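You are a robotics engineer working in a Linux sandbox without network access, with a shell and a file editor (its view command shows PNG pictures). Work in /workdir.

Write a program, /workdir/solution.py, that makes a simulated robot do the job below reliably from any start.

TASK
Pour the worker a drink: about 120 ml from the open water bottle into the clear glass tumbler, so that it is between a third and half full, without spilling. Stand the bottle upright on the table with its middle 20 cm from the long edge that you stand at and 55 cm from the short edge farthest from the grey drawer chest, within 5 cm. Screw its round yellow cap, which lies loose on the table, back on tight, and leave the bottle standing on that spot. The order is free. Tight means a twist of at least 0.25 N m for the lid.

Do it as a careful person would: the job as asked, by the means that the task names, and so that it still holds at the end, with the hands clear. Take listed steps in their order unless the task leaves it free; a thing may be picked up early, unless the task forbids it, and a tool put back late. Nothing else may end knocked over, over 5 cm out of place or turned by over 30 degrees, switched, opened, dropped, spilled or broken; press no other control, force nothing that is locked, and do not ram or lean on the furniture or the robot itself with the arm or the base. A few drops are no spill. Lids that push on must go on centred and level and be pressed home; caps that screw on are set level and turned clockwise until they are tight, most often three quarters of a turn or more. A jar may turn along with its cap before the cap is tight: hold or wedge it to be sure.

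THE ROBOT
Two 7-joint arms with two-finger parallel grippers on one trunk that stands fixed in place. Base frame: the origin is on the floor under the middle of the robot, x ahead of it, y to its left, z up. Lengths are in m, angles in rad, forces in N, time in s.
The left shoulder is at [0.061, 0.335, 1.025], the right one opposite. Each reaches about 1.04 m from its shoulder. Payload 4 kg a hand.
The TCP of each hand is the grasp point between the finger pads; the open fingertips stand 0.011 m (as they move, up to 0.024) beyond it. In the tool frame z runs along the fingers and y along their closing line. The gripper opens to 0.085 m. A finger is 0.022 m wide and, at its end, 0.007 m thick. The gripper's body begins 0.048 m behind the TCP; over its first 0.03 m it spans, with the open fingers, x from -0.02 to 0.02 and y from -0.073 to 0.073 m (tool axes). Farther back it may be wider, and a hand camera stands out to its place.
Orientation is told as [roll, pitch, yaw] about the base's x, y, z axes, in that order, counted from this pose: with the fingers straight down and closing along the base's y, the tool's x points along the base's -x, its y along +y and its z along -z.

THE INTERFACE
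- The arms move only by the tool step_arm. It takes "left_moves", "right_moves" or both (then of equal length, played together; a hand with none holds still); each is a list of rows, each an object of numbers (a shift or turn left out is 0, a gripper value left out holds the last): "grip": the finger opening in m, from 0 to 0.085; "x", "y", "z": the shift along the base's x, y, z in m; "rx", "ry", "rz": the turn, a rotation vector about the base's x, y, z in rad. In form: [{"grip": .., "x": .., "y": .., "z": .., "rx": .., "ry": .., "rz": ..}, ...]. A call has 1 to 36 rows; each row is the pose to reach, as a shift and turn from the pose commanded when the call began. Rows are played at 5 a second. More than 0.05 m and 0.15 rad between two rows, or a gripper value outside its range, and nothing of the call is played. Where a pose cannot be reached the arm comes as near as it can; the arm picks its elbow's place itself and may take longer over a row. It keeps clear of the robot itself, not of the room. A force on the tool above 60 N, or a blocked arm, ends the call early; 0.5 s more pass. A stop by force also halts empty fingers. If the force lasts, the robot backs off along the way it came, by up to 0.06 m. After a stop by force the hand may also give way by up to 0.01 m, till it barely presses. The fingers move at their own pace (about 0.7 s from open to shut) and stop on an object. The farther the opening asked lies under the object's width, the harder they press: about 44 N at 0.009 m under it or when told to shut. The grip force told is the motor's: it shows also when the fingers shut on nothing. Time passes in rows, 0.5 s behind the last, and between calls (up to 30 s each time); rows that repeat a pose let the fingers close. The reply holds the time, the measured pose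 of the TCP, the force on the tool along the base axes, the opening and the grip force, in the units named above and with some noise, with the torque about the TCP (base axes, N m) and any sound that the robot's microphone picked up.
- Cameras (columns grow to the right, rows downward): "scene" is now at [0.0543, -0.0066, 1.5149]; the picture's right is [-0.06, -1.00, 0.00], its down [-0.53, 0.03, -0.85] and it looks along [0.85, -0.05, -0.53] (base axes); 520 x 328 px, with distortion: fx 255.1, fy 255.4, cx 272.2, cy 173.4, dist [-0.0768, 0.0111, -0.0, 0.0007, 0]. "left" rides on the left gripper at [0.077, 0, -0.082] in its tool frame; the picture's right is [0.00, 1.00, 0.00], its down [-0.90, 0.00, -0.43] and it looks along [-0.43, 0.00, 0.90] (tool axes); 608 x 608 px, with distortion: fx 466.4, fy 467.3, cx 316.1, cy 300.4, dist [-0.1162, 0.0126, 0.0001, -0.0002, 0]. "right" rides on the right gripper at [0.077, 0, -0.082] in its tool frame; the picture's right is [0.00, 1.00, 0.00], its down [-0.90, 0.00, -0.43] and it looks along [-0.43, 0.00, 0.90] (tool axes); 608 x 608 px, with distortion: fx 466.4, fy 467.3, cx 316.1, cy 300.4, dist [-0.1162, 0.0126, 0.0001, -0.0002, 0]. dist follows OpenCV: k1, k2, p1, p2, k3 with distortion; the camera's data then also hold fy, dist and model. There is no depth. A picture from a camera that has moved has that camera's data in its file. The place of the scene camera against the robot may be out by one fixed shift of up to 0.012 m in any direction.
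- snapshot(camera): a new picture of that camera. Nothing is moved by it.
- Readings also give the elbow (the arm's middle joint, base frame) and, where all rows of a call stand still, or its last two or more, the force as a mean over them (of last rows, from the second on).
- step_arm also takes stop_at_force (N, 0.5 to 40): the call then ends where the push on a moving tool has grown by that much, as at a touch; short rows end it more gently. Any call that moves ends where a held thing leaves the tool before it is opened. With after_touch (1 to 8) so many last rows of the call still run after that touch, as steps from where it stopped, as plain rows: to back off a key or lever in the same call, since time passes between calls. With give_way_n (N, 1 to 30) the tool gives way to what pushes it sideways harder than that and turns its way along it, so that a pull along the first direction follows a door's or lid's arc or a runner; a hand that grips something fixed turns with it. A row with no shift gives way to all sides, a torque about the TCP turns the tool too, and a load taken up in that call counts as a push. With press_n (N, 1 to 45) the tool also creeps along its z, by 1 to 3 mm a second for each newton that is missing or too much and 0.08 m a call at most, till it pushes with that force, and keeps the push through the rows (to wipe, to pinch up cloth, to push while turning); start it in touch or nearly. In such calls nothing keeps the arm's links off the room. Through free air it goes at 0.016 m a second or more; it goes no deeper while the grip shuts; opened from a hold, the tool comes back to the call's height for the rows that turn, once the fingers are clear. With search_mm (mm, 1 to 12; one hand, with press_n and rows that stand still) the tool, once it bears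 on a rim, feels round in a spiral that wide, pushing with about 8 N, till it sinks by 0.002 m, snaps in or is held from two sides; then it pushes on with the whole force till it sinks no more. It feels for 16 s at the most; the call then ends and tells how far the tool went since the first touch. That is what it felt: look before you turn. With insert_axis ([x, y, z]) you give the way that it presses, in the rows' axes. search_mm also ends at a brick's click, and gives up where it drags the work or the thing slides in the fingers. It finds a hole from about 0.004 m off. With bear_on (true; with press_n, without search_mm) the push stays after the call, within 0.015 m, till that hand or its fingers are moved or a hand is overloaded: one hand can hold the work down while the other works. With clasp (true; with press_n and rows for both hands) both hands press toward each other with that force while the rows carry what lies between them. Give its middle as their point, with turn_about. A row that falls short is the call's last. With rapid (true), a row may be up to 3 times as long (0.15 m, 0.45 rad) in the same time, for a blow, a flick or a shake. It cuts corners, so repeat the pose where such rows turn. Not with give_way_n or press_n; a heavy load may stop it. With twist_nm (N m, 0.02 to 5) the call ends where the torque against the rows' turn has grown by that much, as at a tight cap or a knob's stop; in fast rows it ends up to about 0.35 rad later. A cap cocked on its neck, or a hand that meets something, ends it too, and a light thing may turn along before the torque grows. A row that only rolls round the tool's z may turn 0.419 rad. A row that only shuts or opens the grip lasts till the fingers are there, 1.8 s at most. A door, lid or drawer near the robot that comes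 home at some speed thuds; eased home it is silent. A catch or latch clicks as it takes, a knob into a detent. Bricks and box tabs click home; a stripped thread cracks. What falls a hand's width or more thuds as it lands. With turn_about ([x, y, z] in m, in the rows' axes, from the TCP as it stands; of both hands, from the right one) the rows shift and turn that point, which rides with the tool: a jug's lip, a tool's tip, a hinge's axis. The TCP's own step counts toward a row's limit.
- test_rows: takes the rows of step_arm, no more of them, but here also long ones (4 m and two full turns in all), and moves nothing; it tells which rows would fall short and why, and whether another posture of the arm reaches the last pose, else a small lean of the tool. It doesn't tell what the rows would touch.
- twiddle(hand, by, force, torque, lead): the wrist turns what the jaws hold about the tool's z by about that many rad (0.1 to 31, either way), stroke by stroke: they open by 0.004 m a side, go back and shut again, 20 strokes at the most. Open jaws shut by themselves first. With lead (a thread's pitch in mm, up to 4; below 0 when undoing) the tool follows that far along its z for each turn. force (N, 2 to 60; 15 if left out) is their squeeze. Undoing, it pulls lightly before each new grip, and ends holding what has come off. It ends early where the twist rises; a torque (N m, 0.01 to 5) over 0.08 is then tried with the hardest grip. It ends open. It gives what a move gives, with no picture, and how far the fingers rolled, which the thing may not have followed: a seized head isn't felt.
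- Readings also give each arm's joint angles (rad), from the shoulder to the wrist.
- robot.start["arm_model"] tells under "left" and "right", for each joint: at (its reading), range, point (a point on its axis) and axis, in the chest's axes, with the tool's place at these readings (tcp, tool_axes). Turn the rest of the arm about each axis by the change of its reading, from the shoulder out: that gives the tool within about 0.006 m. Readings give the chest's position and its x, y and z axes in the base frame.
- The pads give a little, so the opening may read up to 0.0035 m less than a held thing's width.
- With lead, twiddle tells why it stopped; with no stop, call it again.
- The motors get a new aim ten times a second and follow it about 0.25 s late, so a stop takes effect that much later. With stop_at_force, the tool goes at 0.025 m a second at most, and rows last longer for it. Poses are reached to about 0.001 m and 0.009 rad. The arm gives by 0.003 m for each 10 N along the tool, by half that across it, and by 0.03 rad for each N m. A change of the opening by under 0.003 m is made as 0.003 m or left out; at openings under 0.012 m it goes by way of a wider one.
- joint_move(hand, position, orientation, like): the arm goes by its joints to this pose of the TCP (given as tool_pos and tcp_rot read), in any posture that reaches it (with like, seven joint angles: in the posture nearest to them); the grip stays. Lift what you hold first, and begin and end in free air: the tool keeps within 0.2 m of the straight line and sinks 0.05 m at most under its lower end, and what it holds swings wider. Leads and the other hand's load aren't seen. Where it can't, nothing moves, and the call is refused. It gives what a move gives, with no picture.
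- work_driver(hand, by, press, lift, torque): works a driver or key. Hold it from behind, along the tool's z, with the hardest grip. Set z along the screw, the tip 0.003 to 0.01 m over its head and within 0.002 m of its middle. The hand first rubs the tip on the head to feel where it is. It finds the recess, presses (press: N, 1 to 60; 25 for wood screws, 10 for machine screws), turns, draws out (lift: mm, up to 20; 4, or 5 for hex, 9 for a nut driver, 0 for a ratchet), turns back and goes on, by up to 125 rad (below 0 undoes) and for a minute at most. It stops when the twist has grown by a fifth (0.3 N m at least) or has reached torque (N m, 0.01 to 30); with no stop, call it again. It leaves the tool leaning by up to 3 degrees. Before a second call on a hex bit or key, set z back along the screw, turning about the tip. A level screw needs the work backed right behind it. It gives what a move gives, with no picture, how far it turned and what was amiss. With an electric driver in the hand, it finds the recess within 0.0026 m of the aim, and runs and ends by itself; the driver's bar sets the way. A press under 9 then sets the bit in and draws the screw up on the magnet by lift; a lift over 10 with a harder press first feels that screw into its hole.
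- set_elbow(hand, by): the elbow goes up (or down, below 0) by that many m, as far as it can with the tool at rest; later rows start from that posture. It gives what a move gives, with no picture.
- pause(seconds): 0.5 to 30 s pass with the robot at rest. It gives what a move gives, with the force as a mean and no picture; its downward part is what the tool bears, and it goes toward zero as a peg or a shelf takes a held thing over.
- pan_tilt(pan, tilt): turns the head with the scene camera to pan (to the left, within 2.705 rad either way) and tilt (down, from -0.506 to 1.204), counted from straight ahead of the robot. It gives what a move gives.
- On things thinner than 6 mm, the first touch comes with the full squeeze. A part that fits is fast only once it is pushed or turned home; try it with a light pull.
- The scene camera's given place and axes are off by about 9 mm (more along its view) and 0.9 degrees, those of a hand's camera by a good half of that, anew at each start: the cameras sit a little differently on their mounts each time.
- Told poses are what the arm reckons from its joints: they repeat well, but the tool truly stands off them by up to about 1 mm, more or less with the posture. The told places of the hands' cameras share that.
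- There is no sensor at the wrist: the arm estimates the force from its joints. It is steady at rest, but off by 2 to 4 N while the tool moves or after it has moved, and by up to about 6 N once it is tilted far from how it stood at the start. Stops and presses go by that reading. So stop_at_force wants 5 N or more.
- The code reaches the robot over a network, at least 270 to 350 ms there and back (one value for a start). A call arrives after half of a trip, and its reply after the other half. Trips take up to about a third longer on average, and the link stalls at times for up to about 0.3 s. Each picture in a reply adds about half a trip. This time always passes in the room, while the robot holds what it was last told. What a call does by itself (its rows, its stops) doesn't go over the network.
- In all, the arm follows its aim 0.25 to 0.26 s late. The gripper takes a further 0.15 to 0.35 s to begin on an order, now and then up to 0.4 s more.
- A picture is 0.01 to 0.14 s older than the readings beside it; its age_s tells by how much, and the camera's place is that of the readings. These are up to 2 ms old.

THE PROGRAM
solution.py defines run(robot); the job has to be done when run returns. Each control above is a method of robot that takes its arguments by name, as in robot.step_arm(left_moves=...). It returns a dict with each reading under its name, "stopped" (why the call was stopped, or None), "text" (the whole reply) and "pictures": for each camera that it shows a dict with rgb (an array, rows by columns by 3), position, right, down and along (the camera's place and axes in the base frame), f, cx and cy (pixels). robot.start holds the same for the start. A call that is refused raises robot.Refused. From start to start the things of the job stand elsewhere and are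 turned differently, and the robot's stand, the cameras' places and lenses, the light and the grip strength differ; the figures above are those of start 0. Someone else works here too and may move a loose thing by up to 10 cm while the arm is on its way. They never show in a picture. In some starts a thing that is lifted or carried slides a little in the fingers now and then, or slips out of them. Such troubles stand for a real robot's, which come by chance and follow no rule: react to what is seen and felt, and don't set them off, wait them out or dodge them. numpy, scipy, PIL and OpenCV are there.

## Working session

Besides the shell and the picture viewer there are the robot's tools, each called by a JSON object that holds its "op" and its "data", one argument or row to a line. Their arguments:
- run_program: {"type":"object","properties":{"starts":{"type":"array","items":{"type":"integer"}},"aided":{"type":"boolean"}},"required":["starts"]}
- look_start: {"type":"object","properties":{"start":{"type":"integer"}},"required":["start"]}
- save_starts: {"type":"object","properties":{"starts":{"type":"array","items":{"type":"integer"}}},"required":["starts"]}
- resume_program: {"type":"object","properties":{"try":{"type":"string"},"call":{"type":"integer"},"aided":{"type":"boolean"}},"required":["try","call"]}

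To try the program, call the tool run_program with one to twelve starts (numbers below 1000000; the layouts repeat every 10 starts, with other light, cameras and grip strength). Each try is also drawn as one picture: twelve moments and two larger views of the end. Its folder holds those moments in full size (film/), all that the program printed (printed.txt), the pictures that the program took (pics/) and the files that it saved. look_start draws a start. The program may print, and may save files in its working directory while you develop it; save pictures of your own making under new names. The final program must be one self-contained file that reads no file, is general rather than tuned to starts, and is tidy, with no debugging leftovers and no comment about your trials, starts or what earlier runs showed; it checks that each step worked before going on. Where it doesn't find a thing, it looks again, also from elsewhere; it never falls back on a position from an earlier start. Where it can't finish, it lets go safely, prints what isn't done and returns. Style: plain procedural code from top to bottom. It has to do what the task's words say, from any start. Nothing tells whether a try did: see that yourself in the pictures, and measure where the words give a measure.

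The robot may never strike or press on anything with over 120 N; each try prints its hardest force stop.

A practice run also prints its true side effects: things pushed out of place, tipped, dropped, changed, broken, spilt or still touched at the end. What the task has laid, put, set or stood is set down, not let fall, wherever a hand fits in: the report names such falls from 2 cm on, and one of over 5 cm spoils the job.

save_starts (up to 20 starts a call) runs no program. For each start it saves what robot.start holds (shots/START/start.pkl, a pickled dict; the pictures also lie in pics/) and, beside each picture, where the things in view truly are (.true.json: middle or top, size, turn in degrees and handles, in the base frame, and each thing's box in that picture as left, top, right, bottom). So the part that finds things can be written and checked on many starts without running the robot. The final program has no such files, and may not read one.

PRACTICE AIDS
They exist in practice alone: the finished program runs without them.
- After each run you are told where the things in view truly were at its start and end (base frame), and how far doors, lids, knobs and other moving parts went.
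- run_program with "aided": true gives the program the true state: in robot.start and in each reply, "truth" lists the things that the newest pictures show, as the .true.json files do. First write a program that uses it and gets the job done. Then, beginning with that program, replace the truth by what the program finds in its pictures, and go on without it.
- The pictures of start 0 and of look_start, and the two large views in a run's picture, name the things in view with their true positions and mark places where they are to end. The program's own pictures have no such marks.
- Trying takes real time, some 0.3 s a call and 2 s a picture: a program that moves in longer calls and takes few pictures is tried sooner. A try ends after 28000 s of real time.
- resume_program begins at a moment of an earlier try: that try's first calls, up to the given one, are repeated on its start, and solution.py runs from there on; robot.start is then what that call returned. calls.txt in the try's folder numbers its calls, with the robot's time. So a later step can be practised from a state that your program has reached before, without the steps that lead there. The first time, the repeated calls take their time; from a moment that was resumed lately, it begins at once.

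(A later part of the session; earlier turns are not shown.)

```bash
cd /workdir; cat src/a_head.py src/b_vision.py
```

```text
"""Pour a drink from the water bottle, screw its cap on and stand it on its spot.

The left hand fetches the cap to where the right hand can reach it from above,
then takes the bottle from the side and pours while the right hand's camera
watches the water level.  The left hand holds the bottle on the table while the
right one screws the cap on, and finally stands it on the spot.
"""
from types import SimpleNamespace

import cv2
import numpy as np
from scipy.optimize import least_squares
from scipy.spatial.transform import Rotation

# The job.  The drawer chest is at the table's right end, so the spot is
# measured from the left edge.
DRINK_ML = 120.0
SPOT_FROM_FRONT = 0.20
SPOT_FROM_LEFT = 0.55
TWIST = 0.42

# The things, in m; heights count from the table top.
TABLE_Z = 0.75
BOTTLE_RADIUS, BOTTLE_HEIGHT = 0.032, 0.213
LABEL_BOTTOM, LABEL_TOP = 0.0605, 0.1115
RING_RADIUS, RING_HEIGHT = 0.016, 0.2005
MOUTH_RADIUS = 0.011
CAP_RADIUS, CAP_HEIGHT = 0.016, 0.013
GLASS_RADIUS, GLASS_HEIGHT, GLASS_FLOOR = 0.039, 0.092, 0.0115
RIM_RADIUS = 0.0372
BORE_AT_FLOOR, BORE_AT_RIM = 0.0315, 0.036

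UP = np.array([0.0, 0.0, 1.0])
FLAT = np.array([[1.0, 0.0, 0.0], [0.0, 1.0, 0.0]])


class Unable(Exception):
    """A step could not be done."""


# ---------------------------------------------------------------- geometry

def turn(vector):
    return Rotation.from_rotvec(vector).as_matrix()


def turn_between(start, end):
    return Rotation.from_matrix(end @ start.T).as_rotvec()


def heading(yaw, dip=0.0):
    return np.array([np.cos(yaw) * np.cos(dip), np.sin(yaw) * np.cos(dip), -np.sin(dip)])


def bearing(start, end):
    return np.arctan2(end[1] - start[1], end[0] - start[0])


def apart(a, b):
    """Distance in the plane of the table."""
    return np.linalg.norm((np.asarray(a) - b)[..., :2], axis=-1)


def on_table(point):
    return np.array([point[0], point[1], TABLE_Z])


def circle(radius, angles, plane=FLAT):
    return radius * (np.cos(angles)[:, None] * plane[0] + np.sin(angles)[:, None] * plane[1])


def all_round(count):
    return np.arange(count) * 2 * np.pi / count


# ---------------------------------------------------------------- pictures

def make_view(picture, mount):
    """A picture with its camera, corrected by the mount's shift and turn."""
    axes = np.column_stack([picture['right'], picture['down'], picture['along']])
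    return SimpleNamespace(
        picture=picture,
        eye=np.asarray(picture['position']) + axes @ mount[:3],
        axes=axes @ turn(mount[3:]))


def project(view, points):
    lens = view.picture
    k1, k2, p1, p2, k3 = (float(k) for k in lens['dist'])
    local = (points - view.eye.astype(points.dtype)) @ view.axes.astype(points.dtype)
    depth = np.maximum(local[..., 2], 1e-3)
    x, y = np.clip(local[..., 0] / depth, -1.2, 1.2), np.clip(local[..., 1] / depth, -1.2, 1.2)
    r2 = x * x + y * y
    scale = 1 + r2 * (k1 + r2 * (k2 + r2 * k3))
    u = x * scale + 2 * p1 * x * y + p2 * (r2 + 2 * x * x)
    v = y * scale + 2 * p2 * x * y + p1 * (r2 + 2 * y * y)
    return float(lens['f']) * u + float(lens['cx']), float(lens['fy']) * v + float(lens['cy'])


def sample(view, image, points, outside=0.0):
    """Values of a one-channel image at a two-dimensional array of points."""
    u, v = project(view, points.astype(np.float32))
    parts = [cv2.remap(image, u[i:i + 30000], v[i:i + 30000], cv2.INTER_LINEAR, borderValue=outside)
             for i in range(0, len(u), 30000)]
    return np.concatenate(parts)


def colours(view, blur=0.7):
    """Red, green and blue, balanced so that the table top is grey."""
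    rgb = cv2.GaussianBlur(np.asarray(view.picture['rgb'], np.float32), (0, 0), blur) + 6
    some = rgb[::6, ::6].reshape(-1, 3)
    grey = some[(some[:, 1] > np.median(some[:, 1])) & (some.max(axis=1) < 1.35 * some.min(axis=1))]
    if len(grey) > 100:
        rgb /= np.median(grey / grey[:, 1:2], axis=0)
    return cv2.split(rgb)


def disc(size):
    return cv2.getStructuringElement(cv2.MORPH_ELLIPSE, (size, size))


def yellowness(view):
    """About 1 on yellow, 0 on grey, brown and green."""
    r, g, b = colours(view)
    hue_fits = np.clip((g / r - 0.6) / 0.08, 0, 1) * np.clip((1.12 - g / r) / 0.1, 0, 1)
    return np.clip(((g - b) / (g + b) - 0.17) / 0.3, 0, 1) * hue_fits


def coloured_lines(view):
    """How much yellower and how much greener than their surroundings narrow stripes are."""
    r, g, b = np.log(colours(view, 0.9))
    yellow = cv2.morphologyEx(g - b, cv2.MORPH_TOPHAT, disc(21)) * (r > g)
    green = g - 0.6 * r - 0.4 * b
    return np.clip(yellow / 0.35, 0, 1), np.sqrt(np.clip((green - 0.01) / 0.15, 0, 1))


def dark_lines(view):
    """Near 1 on thin lines that are darker than both their sides."""
    grey = sum(colours(view)) / 3
    filled = cv2.morphologyEx(grey, cv2.MORPH_CLOSE, disc(13))
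    return np.sqrt(np.clip((1 - grey / filled - 0.04) / 0.6, 0, 1))


def bare_table(view):
    """1 where the picture is bright and grey like the table top."""
    r, g, b = colours(view, 1.0)
    bright = g > 0.4 * np.percentile(g, 85)
    return (bright & (np.hypot(np.log(r / g), np.log(b / g)) < 0.17)).astype(np.float32)


def search(score, middle, span, step, finest, plane=FLAT):
    """The best-scoring place within span of middle on a plane, coarse to fine."""
    while True:
        ticks = np.arange(-round(span / step), round(span / step) + 1) * step
        a, b = (t.reshape(-1, 1, 1) for t in np.meshgrid(ticks, ticks))
        places = (middle + a * plane[0] + b * plane[1]).astype(np.float32)
        scores = np.concatenate([score(places[i:i + 8000]) for i in range(0, len(places), 8000)])
        middle = places[np.argmax(scores), 0].astype(float)
        if step <= finest:
            return middle, float(scores.max())
        span, step = 1.5 * step, step / 4


# ---------------------------------------------------------------- finding things

def find_front_edge(view):
    """A point of the table's near long edge and the direction from it into the table."""
    table = bare_table(view)
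    best = (0.0, None, None)
    offsets = np.arange(-0.25, 0.45, 0.003)
    lengths = np.linspace(-0.22, 0.22, 60)
    for yaw in np.radians(np.arange(-15, 15.1, 0.5)):
        inward, along = heading(yaw), heading(yaw + np.pi / 2)
        lines = on_table(view.eye) + offsets[:, None, None] * inward + lengths[None, :, None] * along
        share = sample(view, table, lines, 0.5).mean(axis=1)
        step = np.convolve(share, np.r_[np.ones(4), -np.ones(4)] / 4, 'valid')
        i = np.argmax(step)
        if step[i] > best[0]:
            best = (step[i], on_table(view.eye) + (offsets[i + 3] + 0.0015) * inward, inward)
    return best[1:] if best[0] > 0.6 else None


def find_left_edge(view, front, inward):
    """The corner where the table's left short edge meets its near long edge."""
    table = bare_table(view)
    along = np.cross(UP, inward)
    offsets = (view.eye - front) @ along + np.arange(-0.3, 0.55, 0.003)
    depths = np.linspace(0.03, 0.45, 70)
    lines = front + offsets[:, None, None] * along + depths[None, :, None] * inward
    share = sample(view, table, lines, 0.3).mean(axis=1)
    step = np.convolve(share, np.r_[-np.ones(12) / 12, np.ones(4) / 4], 'valid')
    i = np.argmax(step)
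    if step[i] < 0.4 or share[i + 6:i + 16].mean() > 0.25:
        return None
    return front + (offsets[i + 3] + 0.0015) * along


def find_glass(view, near, span):
    """The tumbler's foot, from the dark line of its rim."""
    lines = dark_lines(view)
    lift = (GLASS_HEIGHT - 0.001) * UP

    def score(places):
        angles = all_round(24 if len(places) > 2000 else 72)
        on, inside, outside = (sample(view, lines, places + lift + circle(RIM_RADIUS + d, angles))
                               for d in (0, -0.006, 0.006))
        ridge = np.clip(on - np.maximum(inside, outside), 0, 1)
        return np.sqrt(ridge + 0.02).mean(axis=1) ** 2

    place, quality = search(score, near, span, 0.002, 0.0002)
    return place, quality


def find_bottle(view, near, span):
    """The standing bottle's foot, from the yellow on its neck and the green lines of its label."""
    yellow, green = coloured_lines(view)
    front = bearing(near, view.eye) + np.linspace(-1.2, 1.2, 13)
    label = circle(BOTTLE_RADIUS, front)

    def green_at(places, height):
        return sample(view, green, places + label + height * UP)

    def score(places):
        top = green_at(places, LABEL_TOP) - green_at(places, LABEL_TOP + 0.004)
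        bottom = green_at(places, LABEL_BOTTOM + 0.0015) - green_at(places, LABEL_BOTTOM - 0.003)
        neck = places + RING_HEIGHT * UP
        ring = (sample(view, yellow, neck + circle(RING_RADIUS - 0.0005, front))
                - sample(view, yellow, neck + circle(RING_RADIUS + 0.005, front) - 0.004 * UP))
        parts = np.clip([top.mean(axis=1), bottom.mean(axis=1), ring.mean(axis=1)], 0, 1)
        return parts.sum(axis=0) - 0.8 * parts.max(axis=0)

    place, quality = search(score, near, span, 0.002, 0.0005)
    return place, quality


def find_label_top(view, foot, axes):
    """How far a held bottle has slid along its axis, from the top line of its label."""
    green = coloured_lines(view)[1]
    axis = axes[:, 0]
    arc = circle(BOTTLE_RADIUS, np.linspace(-0.8, 0.8, 25), np.array([-axes[:, 2], axes[:, 1]]))
    slides = np.arange(-0.03, 0.02, 0.0005)
    lines = foot + (LABEL_TOP + slides[:, None, None]) * axis + arc
    on, above, below = (sample(view, green, lines + d * axis) for d in (0, 0.003, -0.003))
    ridge = (on - np.maximum(above, below)).mean(axis=1)
    return slides[np.argmax(ridge)], ridge.max()


def find_caps(view, near, span):
    """Feet of the round yellow patches of the cap's size on the table, the nearest first."""
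    pitch = max(span / 300, 0.0002)
    ticks = np.arange(-span, span, pitch)
    x, y = np.meshgrid(ticks, ticks)
    plane = near + np.dstack([x, y, np.full_like(x, CAP_HEIGHT / 2)])
    mask = (sample(view, yellowness(view), plane, 1.0) > 0.5).astype(np.uint8)
    found = []
    for outline in cv2.findContours(mask, cv2.RETR_LIST, cv2.CHAIN_APPROX_NONE)[0]:
        hull = cv2.moments(cv2.convexHull(outline))
        if cv2.contourArea(outline, True) >= 0 or hull['m00'] < 10:
            continue
        place = near + np.array([hull['m10'], hull['m01'], 0]) / hull['m00'] * pitch + [-span, -span, 0]
        smear = CAP_HEIGHT * apart(place, view.eye) / (view.eye[2] - near[2])
        area = np.pi * CAP_RADIUS ** 2 + 1.6 * CAP_RADIUS * smear
        width, length = np.sort(cv2.minAreaRect(outline)[1]) * pitch
        if (0.5 < cv2.contourArea(outline) * pitch ** 2 / area < 1.3
                and width > 1.4 * CAP_RADIUS and length < 2.4 * CAP_RADIUS + smear):
            found.append(place)
    return sorted(found, key=lambda place: apart(place, near))


def find_ring(view, near, span, plane, angles):
    """The middle of the yellow ring on the bottle's neck, from its outer edge at these angles."""
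    yellow = yellowness(view)
    axis = np.cross(plane[0], plane[1])
    sight = near - view.eye
    away = (circle(1, angles, plane) @ sight > 0) == (axis @ sight < 0)
    edge = np.where(away, 0.0015, -0.0015)[:, None] * axis

    def score(places):
        inside, outside = (sample(view, yellow, places + edge + circle(RING_RADIUS + d, angles, plane))
                           for d in (-0.0011, 0.0011))
        return (inside - outside).mean(axis=1)

    place, quality = search(score, near, span, 0.001, 0.0001, plane)
    return place, quality


def bore(level):
    share = (level - GLASS_FLOOR) / (GLASS_HEIGHT - GLASS_FLOOR)
    return BORE_AT_FLOOR + share * (BORE_AT_RIM - BORE_AT_FLOOR)


def millilitres(level):
    low, high = BORE_AT_FLOOR, bore(level)
    return 1e6 * np.pi / 3 * (level - GLASS_FLOOR) * (low * low + low * high + high * high)


def find_level(view, glass):
    """Height of the water in the tumbler, from the bluish disc of its surface."""
    r, g, b = colours(view, 1.2)
    tint = np.log((g + b) / (2 * r))
    levels = np.arange(GLASS_FLOOR, GLASS_HEIGHT - 0.015, 0.00025)
    steps = []
    for side in (0, np.pi):
        spokes = circle(1, bearing(glass, view.eye) + side + np.linspace(-0.9, 0.9, 41))
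        middles = glass + levels[:, None, None] * UP
        step = sum(sample(view, tint, middles + (bore(levels)[:, None, None] - d) * spokes)
                   - sample(view, tint, middles + (bore(levels)[:, None, None] + d) * spokes)
                   for d in (0.001, 0.002, 0.003, 0.004)) / 4
        steps.append(np.clip(step, -0.15, 0.15).mean(axis=1))
    contrast = (steps[0] + steps[1] + np.minimum(*steps)) / 3
    best = np.argmax(contrast)
    return levels[best], contrast[best]
```

```bash
cd /workdir; cat src/c_arm.py
```

```text
# ---------------------------------------------------------------- the hands

FINGERS_DOWN = np.diag([-1.0, 1.0, -1.0])
CAMERA_PLACE, CAMERA_LEAN = np.array([0.077, 0.0, -0.082]), 0.444
WRIST_LENGTH = 0.31
FINGERTIP = 0.0235          # beyond the TCP, at the cap's width
OPEN = 0.085


def level_hand(yaw, dip=0.0):
    """Tool axes pointing along yaw, with the camera on top."""
    z, y = heading(yaw, dip), heading(yaw - np.pi / 2)
    return np.column_stack([np.cross(y, z), y, z])


def hanging_hand(yaw=0.0, lean=0.0, roll=0.0):
    """Tool axes pointing down and leaning along yaw, with the camera behind before the roll."""
    return level_hand(yaw, np.pi / 2 - lean) @ turn((np.pi + roll) * UP)


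# Ready poses above everything on the table: place, tool axes and the joint angles to come near.
POSTURES = {
    ('left', 'hanging'): ([0.48, 0.33, 1.12], hanging_hand(0, 0, -0.8), [0, 0.3, 0, 1.35, 0, 1.5, 2.3]),
    ('left', 'level'): ([0.58, 0.16, 1.10], level_hand(-0.35, 0.45), [0.35, 0.3, 0, 2.1, 0, -0.4, 0]),
    ('right', 'hanging'): ([0.46, -0.36, 1.12], hanging_hand(0, 0, 0.9), [0, 0.3, 0, 1.35, 0, 1.5, 2.3]),
    ('right', 'watching'): ([0.52, -0.42, 1.10], hanging_hand(0.9, 0.2), [-0.2, 0.4, 0, 1.4, 0, 1.3, -2.0]),
}


def order(job, control, **arguments):
    """Runs one control of the robot and keeps its readings."""
    job.readings = getattr(job.robot, control)(**arguments)
    return job.readings['stopped']


def tool(job, hand):
    axes = Rotation.from_euler('xyz', job.readings[hand + '_tcp_rot']).as_matrix() @ FINGERS_DOWN
    return np.array(job.readings[hand + '_tool_pos']), axes


def look(job, hand):
    return make_view(job.robot.snapshot(camera=hand)['pictures'][hand], job.mount[hand])


def follow(job, hand, poses, **options):
    """Plays poses, one a row; returns why the arm stopped, or None."""
    for first in range(0, len(poses), 36):
        place, axes = tool(job, hand)
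        rows = [dict(zip(('x', 'y', 'z', 'rx', 'ry', 'rz'), np.r_[p - place, turn_between(axes, r)].tolist()))
                for p, r in poses[first:first + 36]]
        stopped = order(job, 'step_arm', **{hand + '_moves': rows}, **options)
        if stopped:
            return stopped
    return None


def between(start, end, shares):
    swing = turn_between(start[1], end[1])
    return [(start[0] + s * (end[0] - start[0]), turn(s * swing) @ start[1]) for s in shares]


def eased(count):
    t = np.arange(1, count + 1) / count
    return t * t * (3 - 2 * t)


def move(job, hand, place, axes, pace=0.04, **options):
    """A straight move that starts and ends softly; pace is its longest row."""
    start = tool(job, hand)
    length = max(np.linalg.norm(place - start[0]), 0.3 * np.linalg.norm(turn_between(start[1], axes)))
    return follow(job, hand, between(start, (place, axes), eased(int(1.5 * length / pace) + 1)), **options)


def move_exactly(job, hand, place, axes, pace=0.04, within=0.0006):
    for _ in range(4):
        stopped = move(job, hand, place, axes, pace)
        if stopped or np.linalg.norm(tool(job, hand)[0] - place) < within:
            break
    return stopped


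def set_grip(job, hand, opening):
    order(job, 'step_arm', **{hand + '_moves': [{'grip': opening}]})


def holds(job, hand, width):
    return abs(job.readings[hand + '_opening'] - width) < 0.2 * width and job.readings[hand + '_grip_force'] > 4


def stretch(job, hand, place, axes):
    """Distance from the shoulder to the wrist; the arm manages 0.25 to 0.735."""
    return np.linalg.norm(place - WRIST_LENGTH * axes[:, 2] - job.shoulder[hand])


def hand_balls(job, hand, opening):
    """The hand and a bottle in it as balls: middle in the tool's frame, and radius."""
    balls = [(0, 0, -0.085, 0.04), (0.077, 0, -0.095, 0.03), (0.06, 0.03, -0.17, 0.03), (0.06, -0.03, -0.17, 0.03)]
    balls += [(0, 0, -z, 0.048) for z in (0.13, 0.19, 0.25, 0.31)]
    for side in (-1, 1):
        balls += [(0, side * (opening / 2 + 0.001), z, 0.011) for z in (0.01, -0.01)]
        balls += [(0, side * (0.3 * opening + 0.031), z, 0.017) for z in (-0.035, -0.06)]
    if hand == 'left' and job.hold is not None:
        balls += [(*(job.hold + [h, 0, 0]), BOTTLE_RADIUS) for h in (0.015, 0.05, 0.09, 0.13)]
    return np.array(balls)


def clearance(job, hand, poses, opening, bottle=True):
    """The least gap between the hand at these poses and the tumbler and the standing bottle."""
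    balls = hand_balls(job, hand, opening)
    middles = np.array([place + balls[:, :3] @ axes.T for place, axes in poses])
    things = [(job.glass, GLASS_RADIUS, GLASS_HEIGHT)]
    if bottle and not (hand == 'left' and job.hold is not None):
        things += [(job.bottle, BOTTLE_RADIUS, 0.16), (job.bottle, 0.022, BOTTLE_HEIGHT)]
    gaps = [np.hypot(np.maximum(apart(middles, foot) - radius, 0), np.maximum(middles[..., 2] - TABLE_Z - height, 0))
            - balls[:, 3] for foot, radius, height in things if foot is not None]
    return np.min(gaps) if gaps else 1.0


def depth_on_table(job, place):
    return (place - job.corner) @ job.inward


def raised(job, hand, pose, height):
    """The pose lifted to a height above the table, and drawn in as far as the arm needs."""
    place, axes = pose
    place = np.array([place[0], place[1], max(place[2], TABLE_Z + height)])
    while stretch(job, hand, place, axes) > 0.725:
        place = place + 0.005 * heading(bearing(place, job.shoulder[hand]))
    return place, axes


def travel(job, hand, place, axes, pace=0.04):
    """Moves round or over the tumbler and the bottle where they are in the way."""
    start, end = tool(job, hand), (np.asarray(place, float), axes)
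    routes = [[]]
    if job.corner is not None:
        middle, half_turned = between(start, end, [0.5])[0]
        aside = heading(bearing(start[0], end[0]) + np.pi / 2)
        routes += [[(middle + shift * aside, half_turned)] for shift in (0.04, -0.04, 0.08, -0.08)
                   if 0.045 < depth_on_table(job, middle + shift * aside) < 0.22]
    for height in (0.14, 0.21, 0.27):
        high = [raised(job, hand, pose, height) for pose in (start, end)]
        routes += [high[:1], high[1:], high]

    def merit(rank):
        stops = [start, *routes[rank], end]
        poses = [pose for a, b in zip(stops, stops[1:]) for pose in between(a, b, np.linspace(0, 1, 25))]
        return min(clearance(job, hand, poses, job.readings[hand + '_opening']), 0.025) - 0.0005 * rank

    for stop in [*routes[max(range(len(routes)), key=merit)], end]:
        stopped = move(job, hand, *stop, pace)
        if stopped:
            return stopped
    if np.linalg.norm(tool(job, hand)[0] - end[0]) > 0.01:
        return 'the arm fell short'
    return None


def stand_by(job, hand, posture=None):
    """Brings an empty hand to a ready pose, by default that of its present posture."""
    place, axes, _ = POSTURES[hand, job.posture[hand]]
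    travel(job, hand, place, axes)
    if posture not in (None, job.posture[hand]):
        place, axes, joints = POSTURES[hand, posture]
        angles = Rotation.from_matrix(axes @ FINGERS_DOWN).as_euler('xyz').tolist()
        order(job, 'joint_move', hand=hand, position=place, orientation=angles, like=joints)
        job.posture[hand] = posture


def take_posture(job, hand, posture):
    if job.posture[hand] != posture:
        stand_by(job, hand, posture)


def calibrate(job, hand, sightings):
    """The place of a thing seen with the hand rolled several ways, or None if the views disagree.

    Each sighting is a view and the point found in it.  All that this camera has seen so far
    also tells how it sits on its mount.  Across the picture a sighting is the more exact, since
    that doesn't depend on the thing's height.
    """
    groups = job.sightings[hand] + [[(view.picture, np.array(project(view, point)), point) for view, point in sightings]]

    def misfit(unknowns):
        errors = [unknowns[:3] / 0.003, unknowns[3:6] / 0.005]
        for group, (x, y) in zip(groups, unknowns[6:].reshape(-1, 2)):
            for picture, pixel, point in group:
                seen = project(make_view(picture, unknowns[:6]), np.array([x, y, point[2]]))
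                errors.append((seen - pixel) / [1.0, 3.0])
        return np.concatenate(errors)

    fit = least_squares(misfit, np.concatenate([job.mount[hand]] + [group[0][2][:2] for group in groups]), x_scale=0.001)
    if np.abs(fit.fun).max() > 5:
        return None
    job.sightings[hand], job.mount[hand] = groups, fit.x[:6]
    return np.array([*fit.x[-2:], sightings[0][1][2]])
```

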